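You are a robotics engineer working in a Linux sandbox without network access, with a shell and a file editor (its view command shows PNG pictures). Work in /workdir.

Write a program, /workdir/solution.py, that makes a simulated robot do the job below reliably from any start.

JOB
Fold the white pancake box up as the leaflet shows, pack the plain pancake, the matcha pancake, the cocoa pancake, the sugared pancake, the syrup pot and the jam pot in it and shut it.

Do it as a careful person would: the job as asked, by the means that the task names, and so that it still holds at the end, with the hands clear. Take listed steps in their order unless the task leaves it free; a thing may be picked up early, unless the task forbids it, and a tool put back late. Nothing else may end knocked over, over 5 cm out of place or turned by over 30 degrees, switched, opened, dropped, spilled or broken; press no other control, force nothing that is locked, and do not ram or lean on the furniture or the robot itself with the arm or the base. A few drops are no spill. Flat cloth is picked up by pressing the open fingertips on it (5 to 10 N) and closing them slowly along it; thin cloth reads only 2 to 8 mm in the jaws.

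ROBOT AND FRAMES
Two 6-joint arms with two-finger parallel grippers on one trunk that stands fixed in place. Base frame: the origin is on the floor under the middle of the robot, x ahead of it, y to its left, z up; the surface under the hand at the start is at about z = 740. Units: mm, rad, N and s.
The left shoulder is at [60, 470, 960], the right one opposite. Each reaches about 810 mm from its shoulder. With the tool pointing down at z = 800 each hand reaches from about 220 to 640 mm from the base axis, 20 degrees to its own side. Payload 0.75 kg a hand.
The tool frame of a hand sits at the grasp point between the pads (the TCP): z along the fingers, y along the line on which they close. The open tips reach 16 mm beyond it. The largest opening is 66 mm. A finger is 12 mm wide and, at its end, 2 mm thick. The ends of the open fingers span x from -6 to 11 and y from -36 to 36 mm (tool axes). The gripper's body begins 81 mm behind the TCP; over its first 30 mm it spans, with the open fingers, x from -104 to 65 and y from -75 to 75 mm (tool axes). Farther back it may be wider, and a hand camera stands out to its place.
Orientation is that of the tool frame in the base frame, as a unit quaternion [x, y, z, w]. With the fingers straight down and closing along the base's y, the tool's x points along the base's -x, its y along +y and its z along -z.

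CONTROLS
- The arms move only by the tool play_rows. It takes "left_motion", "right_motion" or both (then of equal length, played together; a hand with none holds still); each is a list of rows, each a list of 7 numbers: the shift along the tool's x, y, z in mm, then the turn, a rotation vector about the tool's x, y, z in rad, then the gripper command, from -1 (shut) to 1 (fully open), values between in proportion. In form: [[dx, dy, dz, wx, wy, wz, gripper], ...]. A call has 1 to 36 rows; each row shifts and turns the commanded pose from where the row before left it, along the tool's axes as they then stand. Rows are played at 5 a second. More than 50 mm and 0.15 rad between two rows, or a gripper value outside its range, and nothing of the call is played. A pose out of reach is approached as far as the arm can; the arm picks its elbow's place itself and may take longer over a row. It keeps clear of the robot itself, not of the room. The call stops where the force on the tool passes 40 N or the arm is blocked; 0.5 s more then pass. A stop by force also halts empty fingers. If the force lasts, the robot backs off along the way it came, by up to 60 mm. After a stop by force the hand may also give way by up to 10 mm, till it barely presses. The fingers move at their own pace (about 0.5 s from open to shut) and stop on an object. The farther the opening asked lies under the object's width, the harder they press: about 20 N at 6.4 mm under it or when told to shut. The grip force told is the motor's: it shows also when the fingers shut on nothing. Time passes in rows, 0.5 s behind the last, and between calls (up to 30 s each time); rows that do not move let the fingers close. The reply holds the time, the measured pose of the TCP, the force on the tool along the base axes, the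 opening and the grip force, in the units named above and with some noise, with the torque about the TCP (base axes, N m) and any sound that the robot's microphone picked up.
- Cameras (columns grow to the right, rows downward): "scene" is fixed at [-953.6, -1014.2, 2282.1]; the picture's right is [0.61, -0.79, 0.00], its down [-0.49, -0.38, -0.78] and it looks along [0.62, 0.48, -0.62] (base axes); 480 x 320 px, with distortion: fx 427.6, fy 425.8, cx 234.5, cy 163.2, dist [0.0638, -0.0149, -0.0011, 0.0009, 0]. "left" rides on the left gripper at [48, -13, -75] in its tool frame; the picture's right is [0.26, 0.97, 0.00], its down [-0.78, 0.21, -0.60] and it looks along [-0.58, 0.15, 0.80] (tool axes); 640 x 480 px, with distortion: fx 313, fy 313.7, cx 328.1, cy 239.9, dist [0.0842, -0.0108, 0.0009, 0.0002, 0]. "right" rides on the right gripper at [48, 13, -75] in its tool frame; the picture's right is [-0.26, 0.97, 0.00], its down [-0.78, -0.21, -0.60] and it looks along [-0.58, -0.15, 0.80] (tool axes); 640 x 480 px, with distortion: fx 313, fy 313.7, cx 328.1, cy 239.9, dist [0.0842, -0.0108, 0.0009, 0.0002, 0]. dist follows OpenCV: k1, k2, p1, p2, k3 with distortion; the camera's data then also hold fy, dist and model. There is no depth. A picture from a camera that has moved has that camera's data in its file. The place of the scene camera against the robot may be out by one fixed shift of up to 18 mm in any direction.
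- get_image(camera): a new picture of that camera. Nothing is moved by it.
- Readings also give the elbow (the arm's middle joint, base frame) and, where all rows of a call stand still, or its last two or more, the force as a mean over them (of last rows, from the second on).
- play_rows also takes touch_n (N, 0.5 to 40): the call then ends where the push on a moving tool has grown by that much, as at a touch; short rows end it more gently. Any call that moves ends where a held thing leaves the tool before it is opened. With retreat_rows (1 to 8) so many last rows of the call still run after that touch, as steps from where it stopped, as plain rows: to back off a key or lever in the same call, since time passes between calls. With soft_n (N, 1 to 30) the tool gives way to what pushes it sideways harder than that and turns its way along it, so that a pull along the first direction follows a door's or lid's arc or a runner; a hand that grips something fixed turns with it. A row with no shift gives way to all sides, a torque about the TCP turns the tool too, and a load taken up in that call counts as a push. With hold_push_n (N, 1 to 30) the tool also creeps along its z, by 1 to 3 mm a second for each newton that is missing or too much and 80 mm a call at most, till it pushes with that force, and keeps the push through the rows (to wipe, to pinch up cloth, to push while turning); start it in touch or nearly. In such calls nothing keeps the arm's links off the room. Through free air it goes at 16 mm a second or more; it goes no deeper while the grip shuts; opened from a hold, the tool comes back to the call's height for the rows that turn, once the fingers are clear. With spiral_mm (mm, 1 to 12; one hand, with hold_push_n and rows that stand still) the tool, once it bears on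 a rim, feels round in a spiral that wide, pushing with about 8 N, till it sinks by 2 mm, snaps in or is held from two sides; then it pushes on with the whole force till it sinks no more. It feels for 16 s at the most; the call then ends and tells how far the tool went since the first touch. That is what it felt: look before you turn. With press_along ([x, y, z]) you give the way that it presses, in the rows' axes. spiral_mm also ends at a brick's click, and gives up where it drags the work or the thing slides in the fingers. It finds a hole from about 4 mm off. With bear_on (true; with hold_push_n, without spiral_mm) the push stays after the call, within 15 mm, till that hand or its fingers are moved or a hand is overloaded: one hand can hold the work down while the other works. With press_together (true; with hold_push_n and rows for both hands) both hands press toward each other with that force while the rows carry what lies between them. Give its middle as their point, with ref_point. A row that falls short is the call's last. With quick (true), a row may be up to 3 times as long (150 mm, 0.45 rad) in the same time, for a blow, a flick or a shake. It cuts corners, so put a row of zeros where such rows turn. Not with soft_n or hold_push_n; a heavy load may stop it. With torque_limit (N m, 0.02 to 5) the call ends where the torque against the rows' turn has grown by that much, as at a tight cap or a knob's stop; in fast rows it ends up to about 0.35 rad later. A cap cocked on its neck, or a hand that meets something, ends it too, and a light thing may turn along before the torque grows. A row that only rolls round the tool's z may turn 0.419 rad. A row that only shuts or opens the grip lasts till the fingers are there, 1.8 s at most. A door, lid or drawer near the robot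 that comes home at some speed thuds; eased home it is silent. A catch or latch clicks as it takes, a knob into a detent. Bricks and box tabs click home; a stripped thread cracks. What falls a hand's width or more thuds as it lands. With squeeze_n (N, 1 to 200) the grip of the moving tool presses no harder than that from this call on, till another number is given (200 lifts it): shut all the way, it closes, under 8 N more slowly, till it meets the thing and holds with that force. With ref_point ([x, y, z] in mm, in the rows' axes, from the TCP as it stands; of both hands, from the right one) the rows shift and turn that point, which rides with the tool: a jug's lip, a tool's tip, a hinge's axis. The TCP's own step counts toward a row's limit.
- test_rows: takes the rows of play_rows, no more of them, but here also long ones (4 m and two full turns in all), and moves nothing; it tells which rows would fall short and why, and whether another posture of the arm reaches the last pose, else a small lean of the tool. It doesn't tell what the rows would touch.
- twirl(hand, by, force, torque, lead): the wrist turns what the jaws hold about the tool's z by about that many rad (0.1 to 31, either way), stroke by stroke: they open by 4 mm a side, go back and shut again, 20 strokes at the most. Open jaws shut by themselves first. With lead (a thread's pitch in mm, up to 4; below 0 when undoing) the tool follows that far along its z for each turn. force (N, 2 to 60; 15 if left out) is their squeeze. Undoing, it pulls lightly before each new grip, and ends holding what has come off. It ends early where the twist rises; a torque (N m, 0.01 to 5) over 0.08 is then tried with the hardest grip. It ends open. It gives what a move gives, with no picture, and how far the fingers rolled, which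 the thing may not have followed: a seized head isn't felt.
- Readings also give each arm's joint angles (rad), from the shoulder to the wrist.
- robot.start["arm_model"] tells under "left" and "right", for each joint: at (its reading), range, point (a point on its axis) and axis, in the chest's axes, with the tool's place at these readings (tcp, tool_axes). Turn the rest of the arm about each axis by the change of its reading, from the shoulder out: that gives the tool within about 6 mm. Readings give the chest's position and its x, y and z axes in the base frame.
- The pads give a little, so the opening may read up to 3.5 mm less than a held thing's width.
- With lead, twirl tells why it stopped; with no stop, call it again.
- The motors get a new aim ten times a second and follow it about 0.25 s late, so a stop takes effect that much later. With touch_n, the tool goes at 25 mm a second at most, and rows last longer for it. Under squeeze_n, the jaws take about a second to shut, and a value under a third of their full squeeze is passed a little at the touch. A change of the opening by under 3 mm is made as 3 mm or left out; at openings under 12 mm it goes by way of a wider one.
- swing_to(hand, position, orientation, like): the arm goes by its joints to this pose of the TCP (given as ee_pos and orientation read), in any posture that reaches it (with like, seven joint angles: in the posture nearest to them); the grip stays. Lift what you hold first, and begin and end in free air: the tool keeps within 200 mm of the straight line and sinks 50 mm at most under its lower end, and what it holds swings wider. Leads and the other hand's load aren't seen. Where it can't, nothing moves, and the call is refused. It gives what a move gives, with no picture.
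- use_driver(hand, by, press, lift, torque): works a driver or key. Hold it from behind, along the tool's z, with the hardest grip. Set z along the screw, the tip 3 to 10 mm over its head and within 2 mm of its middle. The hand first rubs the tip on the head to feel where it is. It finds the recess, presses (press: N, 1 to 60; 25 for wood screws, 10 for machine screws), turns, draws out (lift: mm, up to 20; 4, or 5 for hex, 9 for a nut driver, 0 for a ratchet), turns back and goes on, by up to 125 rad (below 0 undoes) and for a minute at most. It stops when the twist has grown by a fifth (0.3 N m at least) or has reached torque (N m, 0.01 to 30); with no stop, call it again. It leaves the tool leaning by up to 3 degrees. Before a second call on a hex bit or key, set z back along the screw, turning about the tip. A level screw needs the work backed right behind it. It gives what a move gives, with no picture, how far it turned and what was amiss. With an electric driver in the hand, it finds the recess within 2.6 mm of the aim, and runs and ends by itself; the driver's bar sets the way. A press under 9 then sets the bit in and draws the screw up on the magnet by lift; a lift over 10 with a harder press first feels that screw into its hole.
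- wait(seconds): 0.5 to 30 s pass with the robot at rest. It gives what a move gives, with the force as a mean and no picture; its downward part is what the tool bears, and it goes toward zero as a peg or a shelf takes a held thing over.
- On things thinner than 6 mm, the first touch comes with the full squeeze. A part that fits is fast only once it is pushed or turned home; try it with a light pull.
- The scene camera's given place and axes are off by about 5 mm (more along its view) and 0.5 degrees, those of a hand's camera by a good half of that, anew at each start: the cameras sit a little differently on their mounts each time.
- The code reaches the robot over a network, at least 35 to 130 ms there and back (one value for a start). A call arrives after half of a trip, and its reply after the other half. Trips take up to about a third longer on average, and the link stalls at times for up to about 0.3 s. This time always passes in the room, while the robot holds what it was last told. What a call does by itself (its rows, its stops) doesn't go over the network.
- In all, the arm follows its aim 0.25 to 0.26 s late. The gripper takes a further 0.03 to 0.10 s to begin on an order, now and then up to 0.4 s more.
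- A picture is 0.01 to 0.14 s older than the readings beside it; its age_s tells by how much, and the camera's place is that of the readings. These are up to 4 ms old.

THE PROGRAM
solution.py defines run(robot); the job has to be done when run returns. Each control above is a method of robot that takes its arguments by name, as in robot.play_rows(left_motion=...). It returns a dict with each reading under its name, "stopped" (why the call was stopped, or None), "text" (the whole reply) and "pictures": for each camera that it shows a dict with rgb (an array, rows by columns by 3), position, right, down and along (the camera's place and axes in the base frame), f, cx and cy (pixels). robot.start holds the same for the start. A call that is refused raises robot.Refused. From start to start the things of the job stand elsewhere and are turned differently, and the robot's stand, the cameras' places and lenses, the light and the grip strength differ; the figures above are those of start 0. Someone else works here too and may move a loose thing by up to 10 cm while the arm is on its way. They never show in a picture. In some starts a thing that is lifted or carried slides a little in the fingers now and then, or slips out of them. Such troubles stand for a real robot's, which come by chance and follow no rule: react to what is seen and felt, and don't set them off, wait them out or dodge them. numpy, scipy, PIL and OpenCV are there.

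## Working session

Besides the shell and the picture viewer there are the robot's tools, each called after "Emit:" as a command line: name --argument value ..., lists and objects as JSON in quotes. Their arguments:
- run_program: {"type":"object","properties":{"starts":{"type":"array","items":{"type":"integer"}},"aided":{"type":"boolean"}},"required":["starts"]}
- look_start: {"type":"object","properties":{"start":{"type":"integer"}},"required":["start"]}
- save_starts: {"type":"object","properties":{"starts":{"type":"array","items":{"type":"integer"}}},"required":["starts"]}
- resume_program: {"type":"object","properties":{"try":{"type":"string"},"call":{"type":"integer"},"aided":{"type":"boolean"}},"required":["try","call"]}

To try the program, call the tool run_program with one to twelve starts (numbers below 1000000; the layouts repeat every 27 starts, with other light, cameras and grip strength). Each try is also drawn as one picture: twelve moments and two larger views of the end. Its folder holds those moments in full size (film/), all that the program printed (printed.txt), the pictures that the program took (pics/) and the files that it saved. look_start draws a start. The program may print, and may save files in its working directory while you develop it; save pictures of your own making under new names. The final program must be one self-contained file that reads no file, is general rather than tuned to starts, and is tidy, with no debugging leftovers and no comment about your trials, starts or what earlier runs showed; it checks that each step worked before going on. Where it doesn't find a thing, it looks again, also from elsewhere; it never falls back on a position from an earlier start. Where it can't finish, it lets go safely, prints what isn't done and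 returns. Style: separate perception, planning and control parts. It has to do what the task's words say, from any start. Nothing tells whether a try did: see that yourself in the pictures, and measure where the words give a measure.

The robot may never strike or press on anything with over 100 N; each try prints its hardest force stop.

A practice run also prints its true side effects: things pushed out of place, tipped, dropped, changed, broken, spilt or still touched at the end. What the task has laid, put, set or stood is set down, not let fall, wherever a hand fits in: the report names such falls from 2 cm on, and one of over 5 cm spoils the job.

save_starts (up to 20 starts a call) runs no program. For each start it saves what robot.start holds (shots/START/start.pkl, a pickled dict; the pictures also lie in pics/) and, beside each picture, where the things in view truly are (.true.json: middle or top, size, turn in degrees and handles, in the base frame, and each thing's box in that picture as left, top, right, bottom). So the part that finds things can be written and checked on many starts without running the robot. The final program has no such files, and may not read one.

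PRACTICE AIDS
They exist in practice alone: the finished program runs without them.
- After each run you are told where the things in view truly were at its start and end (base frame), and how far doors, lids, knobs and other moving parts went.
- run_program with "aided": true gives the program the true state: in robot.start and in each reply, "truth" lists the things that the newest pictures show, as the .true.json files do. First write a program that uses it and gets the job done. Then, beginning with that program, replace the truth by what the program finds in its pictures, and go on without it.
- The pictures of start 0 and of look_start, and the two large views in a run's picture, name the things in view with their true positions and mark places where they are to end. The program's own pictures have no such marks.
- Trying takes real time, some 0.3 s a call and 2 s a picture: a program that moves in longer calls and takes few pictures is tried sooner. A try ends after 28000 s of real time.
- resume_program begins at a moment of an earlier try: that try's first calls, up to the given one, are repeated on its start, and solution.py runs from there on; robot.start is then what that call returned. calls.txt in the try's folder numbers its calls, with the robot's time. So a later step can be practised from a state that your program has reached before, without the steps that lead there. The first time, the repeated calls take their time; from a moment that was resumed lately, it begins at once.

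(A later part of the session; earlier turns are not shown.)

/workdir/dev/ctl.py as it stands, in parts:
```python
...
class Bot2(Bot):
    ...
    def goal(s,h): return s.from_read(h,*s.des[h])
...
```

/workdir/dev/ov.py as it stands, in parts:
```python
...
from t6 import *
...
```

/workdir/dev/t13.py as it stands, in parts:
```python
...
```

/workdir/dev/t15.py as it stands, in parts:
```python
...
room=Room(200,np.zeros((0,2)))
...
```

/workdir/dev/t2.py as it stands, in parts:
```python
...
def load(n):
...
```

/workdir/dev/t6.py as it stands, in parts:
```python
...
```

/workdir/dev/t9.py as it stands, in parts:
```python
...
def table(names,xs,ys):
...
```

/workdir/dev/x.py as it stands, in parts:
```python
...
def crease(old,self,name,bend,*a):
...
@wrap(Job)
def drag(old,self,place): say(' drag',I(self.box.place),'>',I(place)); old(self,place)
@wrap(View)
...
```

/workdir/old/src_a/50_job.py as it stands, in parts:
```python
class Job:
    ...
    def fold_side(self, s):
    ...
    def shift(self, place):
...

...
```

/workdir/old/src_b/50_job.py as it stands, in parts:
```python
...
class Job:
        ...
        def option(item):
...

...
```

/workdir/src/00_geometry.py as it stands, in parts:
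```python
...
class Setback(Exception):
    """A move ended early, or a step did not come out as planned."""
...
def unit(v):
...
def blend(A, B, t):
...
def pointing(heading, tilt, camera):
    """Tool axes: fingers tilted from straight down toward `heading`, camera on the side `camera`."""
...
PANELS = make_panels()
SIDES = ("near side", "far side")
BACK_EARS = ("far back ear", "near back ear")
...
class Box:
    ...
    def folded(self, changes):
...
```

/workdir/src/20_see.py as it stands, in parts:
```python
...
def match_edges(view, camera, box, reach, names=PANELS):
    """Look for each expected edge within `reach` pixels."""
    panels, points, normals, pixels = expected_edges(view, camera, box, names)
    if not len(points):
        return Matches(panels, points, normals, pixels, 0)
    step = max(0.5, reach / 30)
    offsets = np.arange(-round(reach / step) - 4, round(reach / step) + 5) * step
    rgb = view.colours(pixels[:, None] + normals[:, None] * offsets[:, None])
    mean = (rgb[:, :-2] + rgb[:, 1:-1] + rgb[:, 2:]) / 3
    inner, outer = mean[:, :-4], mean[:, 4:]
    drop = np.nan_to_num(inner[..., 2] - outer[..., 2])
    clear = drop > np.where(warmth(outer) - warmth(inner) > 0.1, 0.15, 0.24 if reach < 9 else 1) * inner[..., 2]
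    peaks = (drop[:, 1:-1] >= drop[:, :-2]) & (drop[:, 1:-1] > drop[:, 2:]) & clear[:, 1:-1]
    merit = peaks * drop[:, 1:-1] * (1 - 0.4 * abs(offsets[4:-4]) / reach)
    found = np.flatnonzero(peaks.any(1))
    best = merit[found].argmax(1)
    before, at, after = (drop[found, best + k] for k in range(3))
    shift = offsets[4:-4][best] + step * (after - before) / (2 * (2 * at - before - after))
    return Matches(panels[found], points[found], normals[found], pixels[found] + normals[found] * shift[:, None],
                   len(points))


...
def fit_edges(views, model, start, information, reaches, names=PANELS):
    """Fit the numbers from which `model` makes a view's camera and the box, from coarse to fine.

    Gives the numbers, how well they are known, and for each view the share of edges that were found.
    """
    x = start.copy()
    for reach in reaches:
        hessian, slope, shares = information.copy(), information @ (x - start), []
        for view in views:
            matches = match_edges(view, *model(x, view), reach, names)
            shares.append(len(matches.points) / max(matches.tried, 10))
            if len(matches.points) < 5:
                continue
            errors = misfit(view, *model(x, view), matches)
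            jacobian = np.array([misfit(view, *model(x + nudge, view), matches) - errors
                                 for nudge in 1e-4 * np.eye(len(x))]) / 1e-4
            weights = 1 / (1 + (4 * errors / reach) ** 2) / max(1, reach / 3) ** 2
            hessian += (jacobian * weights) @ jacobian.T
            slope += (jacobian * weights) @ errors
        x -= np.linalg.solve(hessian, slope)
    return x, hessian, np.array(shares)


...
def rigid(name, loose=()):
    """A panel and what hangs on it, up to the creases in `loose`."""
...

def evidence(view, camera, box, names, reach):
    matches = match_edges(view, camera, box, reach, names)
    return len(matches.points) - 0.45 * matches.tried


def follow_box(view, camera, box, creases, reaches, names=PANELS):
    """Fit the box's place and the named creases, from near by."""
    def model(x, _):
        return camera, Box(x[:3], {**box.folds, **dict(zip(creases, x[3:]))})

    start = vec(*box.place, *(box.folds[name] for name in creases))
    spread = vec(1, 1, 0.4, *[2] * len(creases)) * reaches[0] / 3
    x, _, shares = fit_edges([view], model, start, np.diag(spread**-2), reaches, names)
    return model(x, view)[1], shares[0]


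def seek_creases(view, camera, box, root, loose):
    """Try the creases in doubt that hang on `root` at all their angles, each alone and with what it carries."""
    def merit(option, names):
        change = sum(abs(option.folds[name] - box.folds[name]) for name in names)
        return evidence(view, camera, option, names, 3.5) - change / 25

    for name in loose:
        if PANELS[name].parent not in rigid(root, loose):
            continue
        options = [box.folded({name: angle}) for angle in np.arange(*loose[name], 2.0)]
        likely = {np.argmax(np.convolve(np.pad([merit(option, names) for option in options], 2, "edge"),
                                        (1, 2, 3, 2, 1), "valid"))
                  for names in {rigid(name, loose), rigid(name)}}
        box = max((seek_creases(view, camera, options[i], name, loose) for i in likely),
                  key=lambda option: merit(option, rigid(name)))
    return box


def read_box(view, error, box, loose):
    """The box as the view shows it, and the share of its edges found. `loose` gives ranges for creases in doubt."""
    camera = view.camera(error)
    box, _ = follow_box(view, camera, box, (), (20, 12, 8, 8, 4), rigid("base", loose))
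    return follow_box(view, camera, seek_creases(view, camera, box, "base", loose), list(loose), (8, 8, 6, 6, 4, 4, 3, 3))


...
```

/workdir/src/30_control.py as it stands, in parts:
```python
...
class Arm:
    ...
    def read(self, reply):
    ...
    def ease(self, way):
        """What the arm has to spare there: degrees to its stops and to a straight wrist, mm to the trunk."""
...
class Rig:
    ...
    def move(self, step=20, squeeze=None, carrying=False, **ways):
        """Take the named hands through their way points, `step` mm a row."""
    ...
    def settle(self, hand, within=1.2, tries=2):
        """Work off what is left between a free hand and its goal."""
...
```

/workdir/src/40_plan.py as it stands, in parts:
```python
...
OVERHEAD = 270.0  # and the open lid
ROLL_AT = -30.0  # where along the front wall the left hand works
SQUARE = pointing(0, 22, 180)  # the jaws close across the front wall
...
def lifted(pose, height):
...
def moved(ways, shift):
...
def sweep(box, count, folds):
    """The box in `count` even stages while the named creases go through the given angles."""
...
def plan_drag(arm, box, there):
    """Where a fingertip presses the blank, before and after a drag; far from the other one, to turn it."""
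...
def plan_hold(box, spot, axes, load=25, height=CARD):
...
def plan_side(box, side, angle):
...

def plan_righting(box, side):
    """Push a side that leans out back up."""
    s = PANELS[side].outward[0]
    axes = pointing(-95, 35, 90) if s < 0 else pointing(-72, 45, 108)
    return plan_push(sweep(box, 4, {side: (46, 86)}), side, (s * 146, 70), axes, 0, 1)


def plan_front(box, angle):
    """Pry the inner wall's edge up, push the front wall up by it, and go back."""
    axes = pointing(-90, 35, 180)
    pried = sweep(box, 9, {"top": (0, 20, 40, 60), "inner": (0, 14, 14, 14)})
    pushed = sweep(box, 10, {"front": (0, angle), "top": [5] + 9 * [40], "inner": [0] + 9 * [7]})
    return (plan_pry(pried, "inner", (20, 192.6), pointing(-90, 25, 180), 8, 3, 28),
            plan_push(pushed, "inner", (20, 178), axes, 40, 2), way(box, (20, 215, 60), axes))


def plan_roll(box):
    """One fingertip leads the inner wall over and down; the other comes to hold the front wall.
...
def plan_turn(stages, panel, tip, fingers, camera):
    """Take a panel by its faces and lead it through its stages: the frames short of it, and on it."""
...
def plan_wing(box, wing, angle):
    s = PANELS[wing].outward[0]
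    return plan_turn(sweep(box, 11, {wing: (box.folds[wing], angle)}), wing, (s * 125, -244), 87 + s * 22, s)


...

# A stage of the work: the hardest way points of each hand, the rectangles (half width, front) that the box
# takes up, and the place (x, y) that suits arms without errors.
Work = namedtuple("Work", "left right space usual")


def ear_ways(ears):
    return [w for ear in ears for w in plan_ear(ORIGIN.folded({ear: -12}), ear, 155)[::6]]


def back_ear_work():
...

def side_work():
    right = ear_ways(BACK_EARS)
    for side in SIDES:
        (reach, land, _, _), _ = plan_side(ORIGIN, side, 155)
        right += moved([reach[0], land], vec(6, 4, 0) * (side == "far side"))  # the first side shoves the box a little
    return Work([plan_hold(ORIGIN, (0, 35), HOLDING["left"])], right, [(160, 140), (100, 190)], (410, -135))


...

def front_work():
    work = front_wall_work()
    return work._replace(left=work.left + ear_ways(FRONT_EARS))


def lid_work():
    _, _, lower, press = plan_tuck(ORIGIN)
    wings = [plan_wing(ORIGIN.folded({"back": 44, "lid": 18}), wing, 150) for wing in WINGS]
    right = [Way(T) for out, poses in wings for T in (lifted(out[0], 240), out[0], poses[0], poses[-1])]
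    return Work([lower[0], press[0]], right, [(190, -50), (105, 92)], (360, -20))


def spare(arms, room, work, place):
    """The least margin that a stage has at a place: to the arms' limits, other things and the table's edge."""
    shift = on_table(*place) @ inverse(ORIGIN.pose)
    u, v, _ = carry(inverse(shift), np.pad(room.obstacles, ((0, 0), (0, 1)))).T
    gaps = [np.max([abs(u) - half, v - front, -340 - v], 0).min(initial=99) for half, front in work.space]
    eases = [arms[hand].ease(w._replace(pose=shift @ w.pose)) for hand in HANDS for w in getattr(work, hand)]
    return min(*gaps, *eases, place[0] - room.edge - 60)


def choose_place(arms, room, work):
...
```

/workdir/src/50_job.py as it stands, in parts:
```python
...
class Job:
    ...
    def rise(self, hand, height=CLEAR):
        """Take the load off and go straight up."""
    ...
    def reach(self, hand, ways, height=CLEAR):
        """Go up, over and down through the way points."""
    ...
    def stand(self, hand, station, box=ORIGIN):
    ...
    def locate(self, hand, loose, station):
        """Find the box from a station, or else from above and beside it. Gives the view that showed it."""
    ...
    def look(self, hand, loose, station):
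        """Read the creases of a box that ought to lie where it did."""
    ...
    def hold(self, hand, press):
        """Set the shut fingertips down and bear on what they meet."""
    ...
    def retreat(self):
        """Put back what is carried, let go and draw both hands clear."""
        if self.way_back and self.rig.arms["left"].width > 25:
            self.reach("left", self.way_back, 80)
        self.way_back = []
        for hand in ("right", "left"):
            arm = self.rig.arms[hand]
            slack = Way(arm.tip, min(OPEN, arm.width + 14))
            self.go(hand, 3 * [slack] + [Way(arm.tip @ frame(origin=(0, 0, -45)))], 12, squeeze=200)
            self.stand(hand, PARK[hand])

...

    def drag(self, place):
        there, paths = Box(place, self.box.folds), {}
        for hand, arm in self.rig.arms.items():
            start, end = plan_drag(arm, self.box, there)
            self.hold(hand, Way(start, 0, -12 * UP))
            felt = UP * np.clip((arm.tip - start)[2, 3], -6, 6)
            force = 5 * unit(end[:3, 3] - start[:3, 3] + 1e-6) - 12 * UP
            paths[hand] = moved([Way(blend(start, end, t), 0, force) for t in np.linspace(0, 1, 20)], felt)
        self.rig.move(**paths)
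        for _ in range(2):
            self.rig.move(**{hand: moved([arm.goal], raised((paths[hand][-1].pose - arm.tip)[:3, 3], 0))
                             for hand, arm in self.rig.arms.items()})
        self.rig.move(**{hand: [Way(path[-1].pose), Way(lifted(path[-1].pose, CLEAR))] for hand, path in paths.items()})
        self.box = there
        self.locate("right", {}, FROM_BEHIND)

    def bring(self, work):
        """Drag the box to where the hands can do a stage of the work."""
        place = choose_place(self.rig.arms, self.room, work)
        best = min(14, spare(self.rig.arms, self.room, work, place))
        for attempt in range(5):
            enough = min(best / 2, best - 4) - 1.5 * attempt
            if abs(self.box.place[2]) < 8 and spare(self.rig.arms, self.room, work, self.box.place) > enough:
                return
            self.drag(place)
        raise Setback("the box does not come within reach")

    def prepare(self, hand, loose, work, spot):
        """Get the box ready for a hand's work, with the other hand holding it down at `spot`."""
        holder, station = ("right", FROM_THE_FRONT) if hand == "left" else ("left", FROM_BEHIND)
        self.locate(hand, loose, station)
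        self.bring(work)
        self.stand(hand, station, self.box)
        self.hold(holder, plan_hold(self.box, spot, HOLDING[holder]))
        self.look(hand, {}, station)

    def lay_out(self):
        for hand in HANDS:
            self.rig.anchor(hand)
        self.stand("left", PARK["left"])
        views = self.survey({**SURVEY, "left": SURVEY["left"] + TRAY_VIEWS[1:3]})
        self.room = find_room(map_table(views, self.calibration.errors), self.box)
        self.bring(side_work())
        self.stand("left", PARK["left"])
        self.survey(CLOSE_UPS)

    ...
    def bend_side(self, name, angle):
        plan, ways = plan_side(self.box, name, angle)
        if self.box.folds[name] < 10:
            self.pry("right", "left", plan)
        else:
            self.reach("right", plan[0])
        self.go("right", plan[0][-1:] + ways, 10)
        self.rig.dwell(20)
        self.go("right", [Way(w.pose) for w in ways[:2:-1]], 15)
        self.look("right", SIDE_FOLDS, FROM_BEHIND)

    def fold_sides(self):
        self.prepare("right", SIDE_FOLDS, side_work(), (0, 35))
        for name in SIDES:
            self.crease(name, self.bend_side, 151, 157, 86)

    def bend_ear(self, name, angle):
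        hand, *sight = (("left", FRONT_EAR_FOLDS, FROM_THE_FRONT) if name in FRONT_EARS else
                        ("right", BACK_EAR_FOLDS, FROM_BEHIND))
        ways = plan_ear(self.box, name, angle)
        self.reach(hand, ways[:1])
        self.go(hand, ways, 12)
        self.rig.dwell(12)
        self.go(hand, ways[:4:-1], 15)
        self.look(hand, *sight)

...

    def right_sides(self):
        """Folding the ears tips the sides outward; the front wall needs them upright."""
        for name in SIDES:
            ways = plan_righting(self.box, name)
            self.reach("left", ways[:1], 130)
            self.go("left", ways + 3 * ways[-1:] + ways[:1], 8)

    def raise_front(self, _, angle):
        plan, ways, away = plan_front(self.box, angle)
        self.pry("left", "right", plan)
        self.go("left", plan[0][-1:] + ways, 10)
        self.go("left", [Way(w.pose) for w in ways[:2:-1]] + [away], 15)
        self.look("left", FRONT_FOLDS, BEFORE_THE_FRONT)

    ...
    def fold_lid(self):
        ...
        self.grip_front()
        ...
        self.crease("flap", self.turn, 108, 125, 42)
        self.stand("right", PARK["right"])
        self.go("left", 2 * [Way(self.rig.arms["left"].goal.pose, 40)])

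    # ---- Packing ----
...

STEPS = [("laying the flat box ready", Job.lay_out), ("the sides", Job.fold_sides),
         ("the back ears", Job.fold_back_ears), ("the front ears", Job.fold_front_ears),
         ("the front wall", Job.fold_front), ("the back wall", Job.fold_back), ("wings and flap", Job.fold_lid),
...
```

View /tmp/a.png

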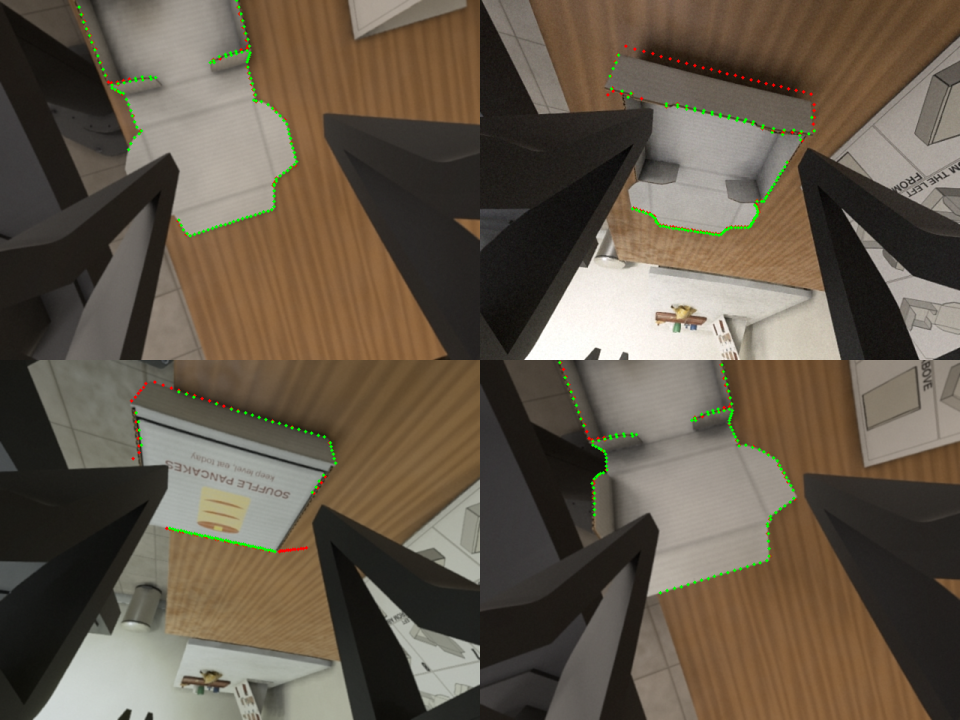

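```bash
cd /workdir; cat > dev/ed.py <<'E'
"""tiny edit helper"""
import glob
def _f(k): return glob.glob(f'/workdir/src/{k}*.py')[0]
def rep(k,old,new):
    p=_f(k); s=open(p).read(); assert s.count(old)==1,(s.count(old),old); open(p,'w').write(s.replace(old,new))
def cut(k,a,b,new):
    p=_f(k); s=open(p).read(); assert s.count(a)==1,(s.count(a),a); i=s.index(a); j=s.index(b,i+1); open(p,'w').write(s[:i]+new+s[j:])
E
cd dev; python3 - <<'E'
from ed import *
cut('20','def evidence(','def follow_box(','''def extent(pixels):
    """How many patches of the picture hold some of the pixels; edges that coincide count once."""
    return len(np.unique(np.int64(pixels // 7) @ (1000, 1)))


def evidence(view, camera, box, names, reach):
    matches = match_edges(view, camera, box, reach, names)
    return extent(matches.targets) - 0.45 * extent(matches.tried)


''')
rep('20','Matches(panels, points, normals, pixels, 0)','Matches(panels, points, normals, pixels, pixels)')
rep('20','''    return Matches(panels[found], points[found], normals[found], pixels[found] + normals[found] * shift[:, None],
                   len(points))''','''    targets = pixels[found] + normals[found] * shift[:, None]
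    return Matches(panels[found], points[found], normals[found], targets, pixels)''')
rep('20','max(matches.tried, 10)','max(len(matches.tried), 10)')
cut('20','def seek_creases(','def read_box(','''def seek_creases(view, camera, box, root, loose):
    """Try the creases in doubt that hang on `root` at all their angles, each alone and with what it carries."""
    def merit(option, names):
        change = sum(min(abs(option.folds[name] - box.folds[name]) / 8, 3) for name in names)
        return evidence(view, camera, option, names, 3.5) - change

    def likeliest(name, names):
        angles = np.arange(*loose[name], 2.0)
        merits = [merit(box.folded({name: angle}), names) for angle in angles]
        return angles[np.argmax(np.convolve(np.pad(merits, 2, "edge"), (1, 2, 3, 2, 1), "valid"))]

    for name in (name for name in loose if PANELS[name].parent in rigid(root, loose)):
        angles = {box.folds[name], *(likeliest(name, names) for names in {rigid(name, loose), rigid(name)})}
        box = max((seek_creases(view, camera, box.folded({name: angle}), name, loose) for angle in angles),
                  key=lambda option: merit(option, PANELS))
    return box


''')
rep('00','SIDES = ("near side", "far side")','SIDES = ("far side", "near side")')
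cut('40','def plan_righting(','def plan_front(','''def plan_take_side(box, side, grip):
    """The jaws round a standing side; shut, they hold it upright."""
    return way(box, (PANELS[side].outward[0] * (101.5 + grip / 12), -10, 22), pointing(90, 15, -90), grip)


''')
rep('40','''    return plan_turn(sweep(box, 11, {wing: (box.folds[wing], angle)}), wing, (s * 125, -244), 87 + s * 22, s)''',
'''    lift = {name: [box.folds[name]] + 2 * [max(box.folds[name], least)] for name, least in OPEN_LID.items()}
    return plan_turn(sweep(box, 11, {wing: (box.folds[wing], angle), **lift}), wing, (s * 125, -244), 87 + s * 22, s)''')
rep('40','ROLL_AT = -30.0','OPEN_LID = {"back": 45, "lid": 20}  # how the lid has to stand for the wrist to turn a wing\nROLL_AT = -30.0')
cut('40','# A stage of the work','def ear_ways','''# A stage of the work: the hardest way points of each hand, the rectangles (half width, front) that the box
# takes up, the place (x, y) that suits arms without errors, and where (u) a fingertip slides on the table.
Work = namedtuple("Work", "left right space usual landing", defaults=(0,))


''')
cut('40','def side_work(','def front_work(','''def side_work(side):
    (reach, land, _, _), _ = plan_side(ORIGIN, side, 155)
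    s = PANELS[side].outward[0]
    return Work([plan_hold(ORIGIN, (0, 35), HOLDING["left"])], [reach[0], land], [(160, 140), (100, 190)],
                (410 - 10 * s, -135), 159 * s)


def front_wall_work():
    left = [plan_roll(ORIGIN)[-1], *(way(ORIGIN, (ROLL_AT, 66, z), SQUARE) for z in (3, 70))]
    right = [way(ORIGIN, (40, 78, z), ON_THE_RIDGE) for z in (50, CLEAR)]
    right += [plan_take_side(ORIGIN, side, 60) for side in SIDES]
    return Work(left, right, [(150, 130), (100, 186), (45, 212)], (390, -120))


''')
rep('40','ORIGIN.folded({"back": 44, "lid": 18})','ORIGIN.folded(OPEN_LID)')
rep('40','''    return min(*gaps, *eases, place[0] - room.edge - 60)''','''    return min(*gaps, *eases, place[0] - room.edge - 60, 2 * (abs(place[0] + work.landing - room.edge) - 8))''')
cut('50','    def drag(','    def prepare(','''    def drag(self, place):
        """Slide the flat blank along under a fingertip of each hand."""
        there, paths = Box(place, self.box.folds), {}
        for hand, arm in self.rig.arms.items():
            start, end = plan_drag(arm, self.box, there)
            self.hold(hand, Way(start, 0, -12 * UP))
            felt = UP * np.clip((arm.tip - start)[2, 3], -6, 6)
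            force = 5 * unit(end[:3, 3] - start[:3, 3] + 1e-6) - 12 * UP
            paths[hand] = moved([Way(blend(start, end, t), 0, force) for t in np.linspace(0, 1, 20)], felt)
        self.rig.move(**paths)
        self.rig.move(**{hand: self.rise(hand) for hand in HANDS})
        self.box = there

    def take_side(self, side, place):
        """Take the box by a side, which sets that side upright, and leave it at `place`."""
        self.stand("left", BEFORE_THE_FRONT, self.box)
        self.reach("right", [plan_take_side(self.box, side, 60)])
        self.go("right", [plan_take_side(self.box, side, grip) for grip in (40, 25, 15, 0, 0, 0)])
        self.box = Box(place, self.box.folds).folded({side: 88})
        self.go("right", [plan_take_side(self.box, side, 0)], 12)
        self.rig.settle("right")
        self.go("right", 2 * [Way(self.rig.arms["right"].goal.pose, 30)] + self.rise("right"))

    def bring(self, work):
        """Move the box to where the hands can do a stage of the work."""
        place = choose_place(self.rig.arms, self.room, work)
        best = min(14, spare(self.rig.arms, self.room, work, place))
        for attempt in range(5):
            enough = min(best / 2, best - 4) - 1.5 * attempt
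            if abs(self.box.place[2]) < 8 and spare(self.rig.arms, self.room, work, self.box.place) > enough:
                return
            if self.box.folds["far side"] > 65:
                self.take_side("far side", place)
            else:
                self.drag(place)
            self.locate("right", {}, FROM_BEHIND)
        raise Setback("the box does not come within reach")

''')
rep('50','self.bring(side_work())','self.bring(side_work("far side"))')
cut('50','    def fold_sides(','    def bend_ear(','''    def fold_side(self, name):
        self.prepare("right", SIDE_FOLDS, side_work(name), (0, 35))
        self.crease(name, self.bend_side, 154, 157, 87)

    def fold_far_side(self):
        self.fold_side("far side")

    def fold_near_side(self):
        self.fold_side("near side")

''')
cut('50','    def right_sides(','    def raise_front(','''    def right_sides(self):
        """Folding the ears tips the sides outward; the front wall needs them upright."""
        for name in SIDES:
            self.take_side(name, self.box.place)
        self.hold("right", plan_hold(self.box, (15, -45), HOLDING["right"]))
        self.look("left", FRONT_FOLDS, BEFORE_THE_FRONT)

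''')
rep('50','''        for hand in ("right", "left"):
            arm = self.rig.arms[hand]
            slack''','''        for hand in sorted(("right", "left"), key=lambda hand: self.rig.arms[hand].goal.force.any()):
            arm = self.rig.arms[hand]
            slack''')
rep('50','''        self.stand("right", PARK["right"])
        self.box = box.folded(dict.fromkeys(LID_FOLDS, 90))
        self.locate("left", {"back": LID_FOLDS["back"], "lid": LID_FOLDS["lid"]}, OVER_THE_BOX)''','''        self.stand("left", PARK["left"])
        self.box = box.folded(dict.fromkeys(LID_FOLDS, 90))
        self.locate("right", {"back": LID_FOLDS["back"], "lid": LID_FOLDS["lid"]}, OVER_THE_LID)''')
rep('50','''("the sides", Job.fold_sides),
         ("the back ears"''','''("the far side", Job.fold_far_side),
         ("the near side", Job.fold_near_side), ("the back ears"''')
E
(python3 t13.py 066_start3 > /tmp/o1 &  python3 t13.py 066_start0 063 058 059 062 > /tmp/o2; wait; cat /tmp/o1 /tmp/o2); python3 ov.py 063:1206:t
```

```text
066_start3 884 r s0.94 nfe 0/-11
066_start3 1068 r s0.95 nfe -11/-17
066_start3 1617 r s0.94 lid -2/-7? flap -11/-22?
066_start3 35 looks 1.5s max 4.7s
066_start0 260 r s0.95 nfe 0/-11
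066_start0 304 r s0.95 nfe -11/-27
066_start0 653 l s0.74 front 45/51 top 36/6 inner 23/37 ns 64/91
066_start0 739 l s0.95 inner 27/40
066_start0 16 looks 1.4s max 3.3s
063 1206 l s0.34 lid 66/93
063 6 looks 1.5s max 3.0s
058 5 looks 0.4s max 0.5s
059 623 l s0.68 inner 1/13?
059 691 l s0.53
059 7 looks 0.5s max 1.0s
062 747 r s0.62 back 53/44? lid 3/17? flap 15/2?
062 786 r s0.69 back 44/48? lid 9/4?
062 821 r s0.66 back 40/54? lid -3/-15? flap 1/-10?
062 4 looks 1.4s max 2.7s
1206 s0.79 d(-1 4 1) lid 93/93
```

```bash
cd /workdir/dev; python3 - <<'E'
from ed import *
rep('50','''        self.look("right", SIDE_FOLDS, FROM_BEHIND)

''','''        self.look("right", SIDE_FOLDS, FROM_BEHIND)
        if name == "near side" and self.box.folds[name] < 10:
            self.room = self.room._replace(edge=self.box.place[0] + side_work(name).landing)
            raise Setback("the near side does not lift; the table's edge may be in the fingertip's way")

''')
E
cat t15.py; python3 - <<'E'
from x import *
st=pickle.load(open(glob.glob('/workdir/shots/*/start.pkl')[0],'rb'))
arms={h:Arm(h,st) for h in HANDS}; room=Room(150,np.zeros((0,2)))
for n,w in [('far',side_work('far side')),('near',side_work('near side')),('be',back_ear_work()),('front',front_work()),('wall',front_wall_work()),('lid',lid_work())]:
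    p=choose_place(arms,room,w); print(n,p,[round(spare(arms,room,w,p+(d,0,0))) for d in (-24,-16,-8,0,8,16,24)],[round(spare(arms,room,w,p+(0,d,0))) for d in (-16,16)])
    b=Box(p); print('   ',[round(arms['right'].ease(Way(lifted(plan_take_side(b,s,60).pose,h)))) for s in SIDES for h in (0,95)],round(arms['left'].ease(way(b,BEFORE_THE_FRONT[:3],pointing(*BEFORE_THE_FRONT[3:])))))
print([round(arms['left'].ease(way(ORIGIN,s[:3],pointing(*s[3:])))) for s in TRAY_VIEWS+WIDER_VIEWS])
E
```

```text
from t11 import *
room=Room(200,np.zeros((0,2)))
for w in (side_work,back_ear_work,front_work,front_wall_work,lid_work):
    t=time.time(); W=w(); p=choose_place(A,room,W); print(w.__name__,p,'%.0f'%spare(A,room,W,p),I([spare(A,room,W,q) for q in ((410,-135,0),(416,-140,2),(390,-120,0),(387,-116,0))]),'%.1fs'%(time.time()-t))
far [ 400. -135.    0.] [35, 32, 29, 26, 23, 14, 3] [16, 22]
    [69, 66, 41, 65] 69
near [ 420. -135.    0.] [-2, 6, 14, 17, 12, 8, 2] [5, 22]
    [59, 55, 45, 68] 61
be [ 400. -125.    0.] [18, 25, 28, 30, 32, 34, 32] [27, 31]
    [66, 62, 42, 66] 73
front [ 390. -120.    0.] [4, 12, 15, 16, 17, 18, 10] [15, 18]
    [70, 66, 41, 65] 78
wall [ 390. -120.    0.] [33, 38, 38, 33, 26, 19, 10] [22, 23]
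    [70, 66, 41, 65] 78
lid [360. -20.   0.] [32, 29, 27, 25, 17, 6, -7] [23, 19]
    [44, 40, 32, 74] 113
[51, 37, 62, 78, 96, 81, 78, 81]
```

```bash
cd /workdir; cat solution.py; grep -n "does not lift" src/50_job.py; ls runs | tail -3
```

```text
import sys; sys.path.insert(0,'/workdir/dev')
import x
def run(robot): x.stages(robot,cheat=False,until='end')
208:            raise Setback("the near side does not lift; the table's edge may be in the fingertip's way")
065_start8
066_start0
066_start3
```

Emit:
run_program --starts '[0,3,14,21]' --aided true

```text
start 0: the program ran to its end; ended at 1679 s after 563 calls; force stops 1, the hardest at 40 N; side effects: none; picture: runs/067_start0/film.png
truly, at the start (base frame, mm): white pancake box middle [356.0, -38.0, 741.0], turned -163.0 degrees; plain pancake middle [477.0, 241.0, 756.0], turned -104.0 degrees; white pancake box inside top [356.0, -40.0, 743.0], turned -163.0 degrees; matcha pancake middle [498.0, 325.0, 756.0], turned -24.0 degrees; cocoa pancake middle [390.0, 262.0, 756.0], turned 56.0 degrees; sugared pancake middle [410.0, 346.0, 756.0], turned 136.0 degrees; syrup pot middle [302.0, 284.0, 756.0], turned 76.0 degrees; jam pot middle [323.0, 367.0, 756.0], turned 76.0 degrees; steel tray middle [398.0, 305.0, 746.0], turned 76.0 degrees; white pancake box front wall middle [324.0, 66.0, 741.0], turned to -0.0 degrees (shut 90.0, open 0.0); white pancake box right side middle [233.0, -76.0, 741.0], turned to 0.0 degrees (shut 90.0, open 0.0); white pancake box wall top middle [315.0, 94.0, 741.0], turned to -0.0 degrees (shut 90.0, open 0.0); white pancake box inner wall middle [306.0, 122.0, 741.0], turned to -0.0 degrees (shut 90.0, open 0.0); white pancake box back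 wall middle [388.0, -141.0, 741.0], turned to -0.0 degrees (shut 90.0, open 0.0); white pancake box right back ear middle [265.0, -178.0, 741.0], turned to 0.0 degrees (shut 90.0, open 0.0); white pancake box left front ear middle [447.0, 103.0, 741.0], turned to -0.0 degrees (shut 90.0, open 0.0)
truly, at the end (base frame, mm): white pancake box middle [367.0, -26.0, 741.0], turned 179.0 degrees; white pancake box inside top [367.0, -27.0, 743.0], turned 179.0 degrees; steel tray middle [398.0, 305.0, 746.0], turned 76.0 degrees; white pancake box back wall middle [366.0, -108.0, 768.0], turned to 87.6 degrees (shut 90.0, open 0.0); white pancake box lid middle [367.0, -33.0, 795.0], turned to 92.0 degrees (shut 90.0, open 0.0); white pancake box left side middle [469.0, -27.0, 768.0], turned to 89.5 degrees (shut 90.0, open 0.0); white pancake box wall top middle [368.0, 53.0, 795.0], turned to 82.1 degrees (shut 90.0, open 0.0); white pancake box right lid wing middle [269.0, -28.0, 775.0], turned to 88.0 degrees (shut 90.0, open 0.0); white pancake box right side middle [265.0, -24.0, 768.0], turned to 89.5 degrees (shut 90.0, open 0.0); white pancake box front wall middle [368.0, 56.0, 768.0], turned to 89.5 degrees (shut 90.0, open 0.0); white pancake box inner wall middle [368.0, 49.0, 769.0], turned to 97.0 degrees (shut 90.0, open 0.0); white pancake box lid flap middle [368.0, 45.0, 774.0], turned to 87.7 degrees (shut 90.0, open 0.0); leaflet middle [702.0, -29.0, 873.0], turned -96.0 degrees
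truly, parts that move: white pancake box front wall turns from 90 (shut) to 0 (open) degrees: -0 at the start, -0 to 90.7 on the way, 89.5 at the end; white pancake box right side turns from 90 (shut) to 0 (open) degrees: 0 at the start, 0 to 146.8 on the way, 89.5 at the end; white pancake box wall top turns from 90 (shut) to 0 (open) degrees: -0 at the start, -0 to 98.2 on the way, 82.1 at the end; white pancake box inner wall turns from 90 (shut) to 0 (open) degrees: -0 at the start, -0 to 133 on the way, 97 at the end; white pancake box back wall turns from 90 (shut) to 0 (open) degrees: -0 at the start, -0.2 to 90.5 on the way, 87.6 at the end; white pancake box right back ear turns from 90 (shut) to 0 (open) degrees: 0 at the start, -27.9 to 150 on the way, 89.5 at the end; white pancake box left front ear turns from 90 (shut) to 0 (open) degrees: -0 at the start, -52.1 to 151 on the way, 89.6 at the end; white pancake box left side turns from 90 (shut) to 0 (open) degrees: 0 at the start, 0 to 152.8 on the way, 89.5 at the end

start 3: the program ran to its end; ended at 1276 s after 473 calls; force stops 0; side effects: pancake box front is still touched; pancake box roll is still touched; pancake box inner is still touched; picture: runs/067_start3/film.png
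truly, at the start (base frame, mm): white pancake box middle [466.0, -124.0, 741.0], turned 180.0 degrees; plain pancake middle [448.0, 315.0, 756.0], turned -10.0 degrees; white pancake box inside top [466.0, -126.0, 743.0], turned 180.0 degrees; matcha pancake middle [364.0, 330.0, 756.0], turned 70.0 degrees; cocoa pancake middle [432.0, 226.0, 756.0], turned 150.0 degrees; sugared pancake middle [348.0, 242.0, 756.0], turned -130.0 degrees; syrup pot middle [416.0, 138.0, 756.0], turned 170.0 degrees; jam pot middle [331.0, 153.0, 756.0], turned 170.0 degrees; white pancake box right front ear middle [339.0, -16.0, 741.0], turned to -0.0 degrees (shut 90.0, open 0.0); white pancake box right side middle [338.0, -124.0, 741.0], turned to 0.0 degrees (shut 90.0, open 0.0); white pancake box front wall middle [467.0, -16.0, 741.0], turned to -0.0 degrees (shut 90.0, open 0.0); white pancake box wall top middle [467.0, 14.0, 741.0], turned to -0.0 degrees (shut 90.0, open 0.0); white pancake box inner wall middle [467.0, 43.0, 741.0], turned to -0.0 degrees (shut 90.0, open 0.0); white pancake box right back ear middle [338.0, -231.0, 741.0], turned to 0.0 degrees (shut 90.0, open 0.0); steel tray middle [390.0, 232.0, 746.0], turned 170.0 degrees; white pancake box back wall middle [466.0, -233.0, 741.0], turned to -0.0 degrees (shut 90.0, open 0.0)
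truly, at the end (base frame, mm): white pancake box middle [348.0, -155.0, 742.0], turned 179.0 degrees; plain pancake middle [448.0, 316.0, 756.0], turned -10.0 degrees; white pancake box inside top [348.0, -157.0, 743.0], turned 179.0 degrees; cocoa pancake middle [432.0, 227.0, 756.0], turned 150.0 degrees; sugared pancake middle [347.0, 242.0, 756.0], turned -130.0 degrees; syrup pot middle [416.0, 139.0, 756.0], turned 170.0 degrees; jam pot middle [331.0, 154.0, 756.0], turned 170.0 degrees; white pancake box front wall middle [350.0, -65.0, 767.0], turned to 72.1 degrees (shut 90.0, open 0.0); white pancake box inner wall middle [349.0, -82.0, 796.0], turned to 105.8 degrees (shut 90.0, open 0.0); white pancake box wall top middle [350.0, -57.0, 796.0], turned to 8.4 degrees (shut 90.0, open 0.0); white pancake box right front ear middle [278.0, -75.0, 767.0], turned to 89.1 degrees (shut 90.0, open 0.0); white pancake box left front ear middle [431.0, -101.0, 768.0], turned to 140.1 degrees (shut 90.0, open 0.0); white pancake box right side middle [247.0, -153.0, 768.0], turned to 91.9 degrees (shut 90.0, open 0.0); white pancake box left side middle [449.0, -157.0, 768.0], turned to 92.0 degrees (shut 90.0, open 0.0); white pancake box right back ear middle [275.0, -231.0, 767.0], turned to 91.5 degrees (shut 90.0, open 0.0); white pancake box left back ear middle [418.0, -235.0, 767.0], turned to 89.7 degrees (shut 90.0, open 0.0)
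truly, parts that move: white pancake box right front ear turns from 90 (shut) to 0 (open) degrees: -0 at the start, -57.5 to 147.9 on the way, 89.1 at the end; white pancake box right side turns from 90 (shut) to 0 (open) degrees: 0 at the start, 0 to 154.4 on the way, 91.9 at the end; white pancake box front wall turns from 90 (shut) to 0 (open) degrees: -0 at the start, -0 to 90.8 on the way, 72.1 at the end; white pancake box wall top turns from 90 (shut) to 0 (open) degrees: -0 at the start, -0 to 68.9 on the way, 8.4 at the end; white pancake box inner wall turns from 90 (shut) to 0 (open) degrees: -0 at the start, -0 to 132.7 on the way, 105.8 at the end; white pancake box right back ear turns from 90 (shut) to 0 (open) degrees: 0 at the start, -57.5 to 155.3 on the way, 91.5 at the end; white pancake box back wall turns from 90 (shut) to 0 (open) degrees: -0 at the start, -0.2 to 0.2 on the way, 0 at the end; white pancake box lid flap turns from 90 (shut) to 0 (open) degrees: 0 at the start, 0 to 0.1 on the way, 0 at the end

start 14: the program ran to its end; ended at 1169 s after 443 calls; force stops 0; side effects: pancake box is still touched; pancake box front is still touched; pancake box inner is still touched; picture: runs/067_start14/film.png
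truly, at the start (base frame, mm): white pancake box middle [434.0, -145.0, 741.0], turned -147.0 degrees; plain pancake middle [494.0, 310.0, 756.0], turned -21.0 degrees; white pancake box inside top [435.0, -146.0, 743.0], turned -147.0 degrees; matcha pancake middle [414.0, 341.0, 756.0], turned 58.0 degrees; cocoa pancake middle [461.0, 226.0, 756.0], turned 139.0 degrees; sugared pancake middle [381.0, 258.0, 756.0], turned -141.0 degrees; syrup pot middle [428.0, 142.0, 756.0], turned 159.0 degrees; jam pot middle [348.0, 174.0, 756.0], turned 159.0 degrees; white pancake box inner wall middle [342.0, -5.0, 741.0], turned to -0.0 degrees (shut 90.0, open 0.0); white pancake box wall top middle [358.0, -29.0, 741.0], turned to -0.0 degrees (shut 90.0, open 0.0); white pancake box front wall middle [375.0, -54.0, 741.0], turned to -0.0 degrees (shut 90.0, open 0.0); steel tray middle [420.0, 240.0, 746.0], turned 159.0 degrees; white pancake box left front ear middle [482.0, 16.0, 741.0], turned to -0.0 degrees (shut 90.0, open 0.0); white pancake box right front ear middle [268.0, -126.0, 741.0], turned to -0.0 degrees (shut 90.0, open 0.0); white pancake box left side middle [541.0, -74.0, 741.0], turned to 0.0 degrees (shut 90.0, open 0.0); white pancake box right side middle [327.0, -215.0, 741.0], turned to 0.0 degrees (shut 90.0, open 0.0)
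truly, at the end (base frame, mm): white pancake box middle [362.0, -139.0, 750.0], turned 178.0 degrees; plain pancake middle [496.0, 324.0, 756.0], turned -18.0 degrees; white pancake box inside top [362.0, -141.0, 751.0], turned 178.0 degrees; matcha pancake middle [414.0, 351.0, 756.0], turned 62.0 degrees; cocoa pancake middle [468.0, 238.0, 756.0], turned 142.0 degrees; sugared pancake middle [386.0, 265.0, 756.0], turned -138.0 degrees; syrup pot middle [440.0, 153.0, 756.0], turned 162.0 degrees; jam pot middle [358.0, 180.0, 756.0], turned 162.0 degrees; white pancake box inner wall middle [365.0, -70.0, 782.0], turned to 134.6 degrees (shut 90.0, open 0.0); white pancake box wall top middle [365.0, -55.0, 801.0], turned to 17.4 degrees (shut 90.0, open 0.0); white pancake box right side middle [261.0, -134.0, 775.0], turned to 91.8 degrees (shut 90.0, open 0.0); white pancake box left side middle [463.0, -142.0, 778.0], turned to 91.8 degrees (shut 90.0, open 0.0); white pancake box right back ear middle [288.0, -212.0, 779.0], turned to 91.0 degrees (shut 90.0, open 0.0); white pancake box left back ear middle [430.0, -219.0, 781.0], turned to 89.3 degrees (shut 90.0, open 0.0); white pancake box back wall middle [358.0, -247.0, 756.0], turned to -2.4 degrees (shut 90.0, open 0.0); white pancake box lid middle [354.0, -350.0, 756.0], turned to -1.7 degrees (shut 90.0, open 0.0)
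truly, parts that move: white pancake box inner wall turns from 90 (shut) to 0 (open) degrees: -0 at the start, -0 to 139.3 on the way, 134.6 at the end; white pancake box wall top turns from 90 (shut) to 0 (open) degrees: -0 at the start, -0.1 to 68.9 on the way, 17.4 at the end; white pancake box front wall turns from 90 (shut) to 0 (open) degrees: -0 at the start, -0 to 91.7 on the way, 89.9 at the end; white pancake box left front ear turns from 90 (shut) to 0 (open) degrees: -0 at the start, -32.9 to 148.7 on the way, 89.6 at the end; white pancake box right front ear turns from 90 (shut) to 0 (open) degrees: -0 at the start, -53.1 to 148.6 on the way, 89.6 at the end; white pancake box left side turns from 90 (shut) to 0 (open) degrees: 0 at the start, 0 to 147.9 on the way, 91.8 at the end; white pancake box right side turns from 90 (shut) to 0 (open) degrees: 0 at the start, 0 to 153.1 on the way, 91.8 at the end; white pancake box right back ear turns from 90 (shut) to 0 (open) degrees: 0 at the start, -53.1 to 153.4 on the way, 91 at the end

start 21: the program ran to its end; ended at 1167 s after 368 calls; force stops 0; side effects: none; picture: runs/067_start21/film.png
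truly, at the start (base frame, mm): white pancake box middle [423.0, -127.0, 741.0], turned -167.0 degrees; plain pancake middle [304.0, 261.0, 756.0], turned 105.0 degrees; white pancake box inside top [423.0, -129.0, 743.0], turned -167.0 degrees; matcha pancake middle [326.0, 178.0, 756.0], turned -175.0 degrees; cocoa pancake middle [391.0, 284.0, 756.0], turned -95.0 degrees; sugared pancake middle [413.0, 201.0, 756.0], turned -15.0 degrees; syrup pot middle [478.0, 307.0, 756.0], turned -75.0 degrees; jam pot middle [500.0, 224.0, 756.0], turned -75.0 degrees; white pancake box right front ear middle [273.0, -52.0, 741.0], turned to -0.0 degrees (shut 90.0, open 0.0); steel tray middle [404.0, 243.0, 746.0], turned -75.0 degrees; white pancake box wall top middle [390.0, 7.0, 741.0], turned to -0.0 degrees (shut 90.0, open 0.0); white pancake box inner wall middle [384.0, 36.0, 741.0], turned to -0.0 degrees (shut 90.0, open 0.0); white pancake box front wall middle [397.0, -22.0, 741.0], turned to -0.0 degrees (shut 90.0, open 0.0); white pancake box right side middle [298.0, -157.0, 741.0], turned to 0.0 degrees (shut 90.0, open 0.0); white pancake box left front ear middle [522.0, 7.0, 741.0], turned to -0.0 degrees (shut 90.0, open 0.0); white pancake box right back ear middle [323.0, -261.0, 741.0], turned to 0.0 degrees (shut 90.0, open 0.0)
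truly, at the end (base frame, mm): white pancake box middle [357.0, -8.0, 741.0], turned -180.0 degrees; white pancake box inside top [357.0, -10.0, 743.0], turned -180.0 degrees; steel tray middle [404.0, 243.0, 746.0], turned -75.0 degrees; white pancake box back wall middle [357.0, -91.0, 768.0], turned to 87.6 degrees (shut 90.0, open 0.0); white pancake box lid middle [357.0, -15.0, 795.0], turned to 92.1 degrees (shut 90.0, open 0.0); white pancake box wall top middle [356.0, 71.0, 795.0], turned to 87.9 degrees (shut 90.0, open 0.0); white pancake box left side middle [458.0, -7.0, 768.0], turned to 89.8 degrees (shut 90.0, open 0.0); white pancake box front wall middle [356.0, 74.0, 768.0], turned to 89.5 degrees (shut 90.0, open 0.0); white pancake box right lid wing middle [259.0, -12.0, 774.0], turned to 88.3 degrees (shut 90.0, open 0.0); white pancake box lid flap middle [356.0, 62.0, 773.0], turned to 87.5 degrees (shut 90.0, open 0.0); white pancake box right side middle [255.0, -9.0, 768.0], turned to 89.8 degrees (shut 90.0, open 0.0)
truly, parts that move: white pancake box right front ear turns from 90 (shut) to 0 (open) degrees: -0 at the start, -28.7 to 150.1 on the way, 89.6 at the end; white pancake box wall top turns from 90 (shut) to 0 (open) degrees: -0 at the start, -0.1 to 96.3 on the way, 87.9 at the end; white pancake box inner wall turns from 90 (shut) to 0 (open) degrees: -0 at the start, -0 to 109.4 on the way, 91.3 at the end; white pancake box front wall turns from 90 (shut) to 0 (open) degrees: -0 at the start, -0 to 91 on the way, 89.5 at the end; white pancake box right side turns from 90 (shut) to 0 (open) degrees: 0 at the start, 0 to 147 on the way, 89.8 at the end; white pancake box left front ear turns from 90 (shut) to 0 (open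) degrees: -0 at the start, -28 to 148.3 on the way, 89.6 at the end; white pancake box right back ear turns from 90 (shut) to 0 (open) degrees: 0 at the start, -28.7 to 149.1 on the way, 89.5 at the end; white pancake box back wall turns from 90 (shut) to 0 (open) degrees: -0 at the start, -0.2 to 90.5 on the way, 87.6 at the end
```

```bash
cd /workdir; dev/lg 4 'calib|odd' | cut -c1-190
```

```text
== 067_start0
 drag (356 -33 18) > (400 -135 0)
SETBACK 360 the near side does not lift; the table's edge may be in the  ['fold_near_side:218', 'fold_side:212', 'crease:94', 'bend_side:208'] (413 -137 1) fs 90 ffe -28
SETBACK 457 the near side does not lift; the table's edge may be in the  ['fold_near_side:218', 'fold_side:212', 'crease:94', 'bend_side:208'] (407 -138 2) ns 8 fs 90 ffe -28
SETBACK 881 the tabs do not click ['fold_front:305', 'seat_tabs:292'] (394 -119 -1) front 90 top 68 inner 106 ns 88 nfe 90 fs 90 ffe 90 fbe 90
   ! 972 stopped in row 8 (right hand): the force on the tool passed its limit at 40 N (the readings are from after the stop) (hand on the other arm); the comm
SETBACK 973 stopped in row 8 (right hand): the force on the tool passed  ['fold_front:305', 'seat_tabs:275', 'hold:71'] (396 -130 -3) tilt 15 front 89 top 94 inner 68 ns 90 nfe 90 nbe 88 fs 
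   ! 1054 stopped in row 7 (left hand): the held thing left the tool; the commanded pose is now the measured one
   ! 1106 heard: click, click
 packed pla(53 -32 15) mat(-53 -33 15) coc(49 29 15) sug(-51 28 15) syr(-4 28 15) jam(-2 -30 15)
ALL DONE
fs 154>85 157>91, ns, ns, ns 154>87, fbe 152>90, nbe 152>88, ffe 152>90, nfe 152>88, front 92>33, front, front, back 88>45, nw 152>87, fw 152>85, flap 108>55
lay_out/61 far_side/85 near_side/171 back_ears/191 front_ears/220 front/398 back/416 lid/441 pack/541 shut/560
== 067_start14
 drag (441 -138 34) > (400 -135 0)
 drag (462 -123 24) > (400 -135 0)
 drag (452 -128 17) > (400 -135 0)
SETBACK 776 the tabs do not click ['fold_front:305', 'seat_tabs:292'] (372 -137 -4) front 90 top 68 inner 108 ns 91 nfe 90 fs 89 ffe 90 fbe 90
SETBACK 883 the box has moved ['fold_front:305', 'seat_tabs:286', 'look:66'] (359 -141 -7) tilt 4 front 88 top 6 inner 133 ns 92 nfe 90 nbe 91 fs 92 ffe 90
SETBACK 1043 the tabs do not click ['fold_front:305', 'seat_tabs:292'] (326 -157 -6) front 81 top 4 inner 121 ns 92 nfe 89 fs 90 ffe 89 fbe 89
GIVEUP the box has moved
fs 154>87 157>88, ns 154>87 157>91, fbe 152>90, nbe 152>91, ffe 152>89, nfe 152>89, front 92>33, front, front, front
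lay_out/77 far_side/101 near_side/127 back_ears/147 front_ears/176
== 067_start21
 drag (424 -126 14) > (400 -135 0)
   ! 576 heard: click, click
 packed pla(53 30 15) mat(-55 28 15) coc(53 -33 15) sug(-53 -34 15) syr(-3 26 15) jam(-2 -31 15)
ALL DONE
fs 154>87, ns 154>87, fbe 152>90, nbe 152>88, ffe 152>88, nfe 152>89, front 92>37, back 88>44, nw 152>87, fw 152>86, flap 108>56
lay_out/61 far_side/79 near_side/98 back_ears/118 front_ears/138 front/191 back/209 lid/234 pack/346 shut/365
== 067_start3
 drag (473 -122 0) > (400 -135 0)
SETBACK 322 the near side does not lift; the table's edge may be in the  ['fold_near_side:218', 'fold_side:212', 'crease:94', 'bend_side:208'] (432 -121 2) fs 88 ffe -14
SETBACK 419 the near side does not lift; the table's edge may be in the  ['fold_near_side:218', 'fold_side:212', 'crease:94', 'bend_side:208'] (416 -128 2) ns 1 fs 88 ffe -14
SETBACK 884 the tabs do not click ['fold_front:305', 'seat_tabs:292'] (381 -140 -1) front 90 top 63 inner 112 ns 91 nfe 90 nbe 92 fs 88 ffe 90
   ~ roll_front:263 left j2 81 j3 21 j4 26 j5 43..75 j6 79
   ~ pinch:273 left j2 80 j3 22 j4 26 j5 71..75 j6 81
SETBACK 990 the box has moved ['fold_front:305', 'seat_tabs:286', 'look:66'] (362 -137 4) tilt 4 front 88 top 16 inner 126 ns 92 nfe 90 nbe 92 fs 92 ffe 90
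SETBACK 1170 the tabs do not click ['fold_front:305', 'seat_tabs:292'] (338 -155 -2) front 62 top 21 inner 97 ns 92 nfe 89 fs 89 ffe 88 fbe 89
   ! 1265 stopped in row 4 (left hand): the held thing left the tool; the commanded pose is now the measured one
GIVEUP the box has moved
fs 154>87, ns, ns, ns 154>87 157>91, fbe 152>90, nbe 152>92, ffe 152>89, nfe 152>88, front 92>34, front, front, front
lay_out/61 far_side/79 near_side/172 back_ears/192 front_ears/219
```

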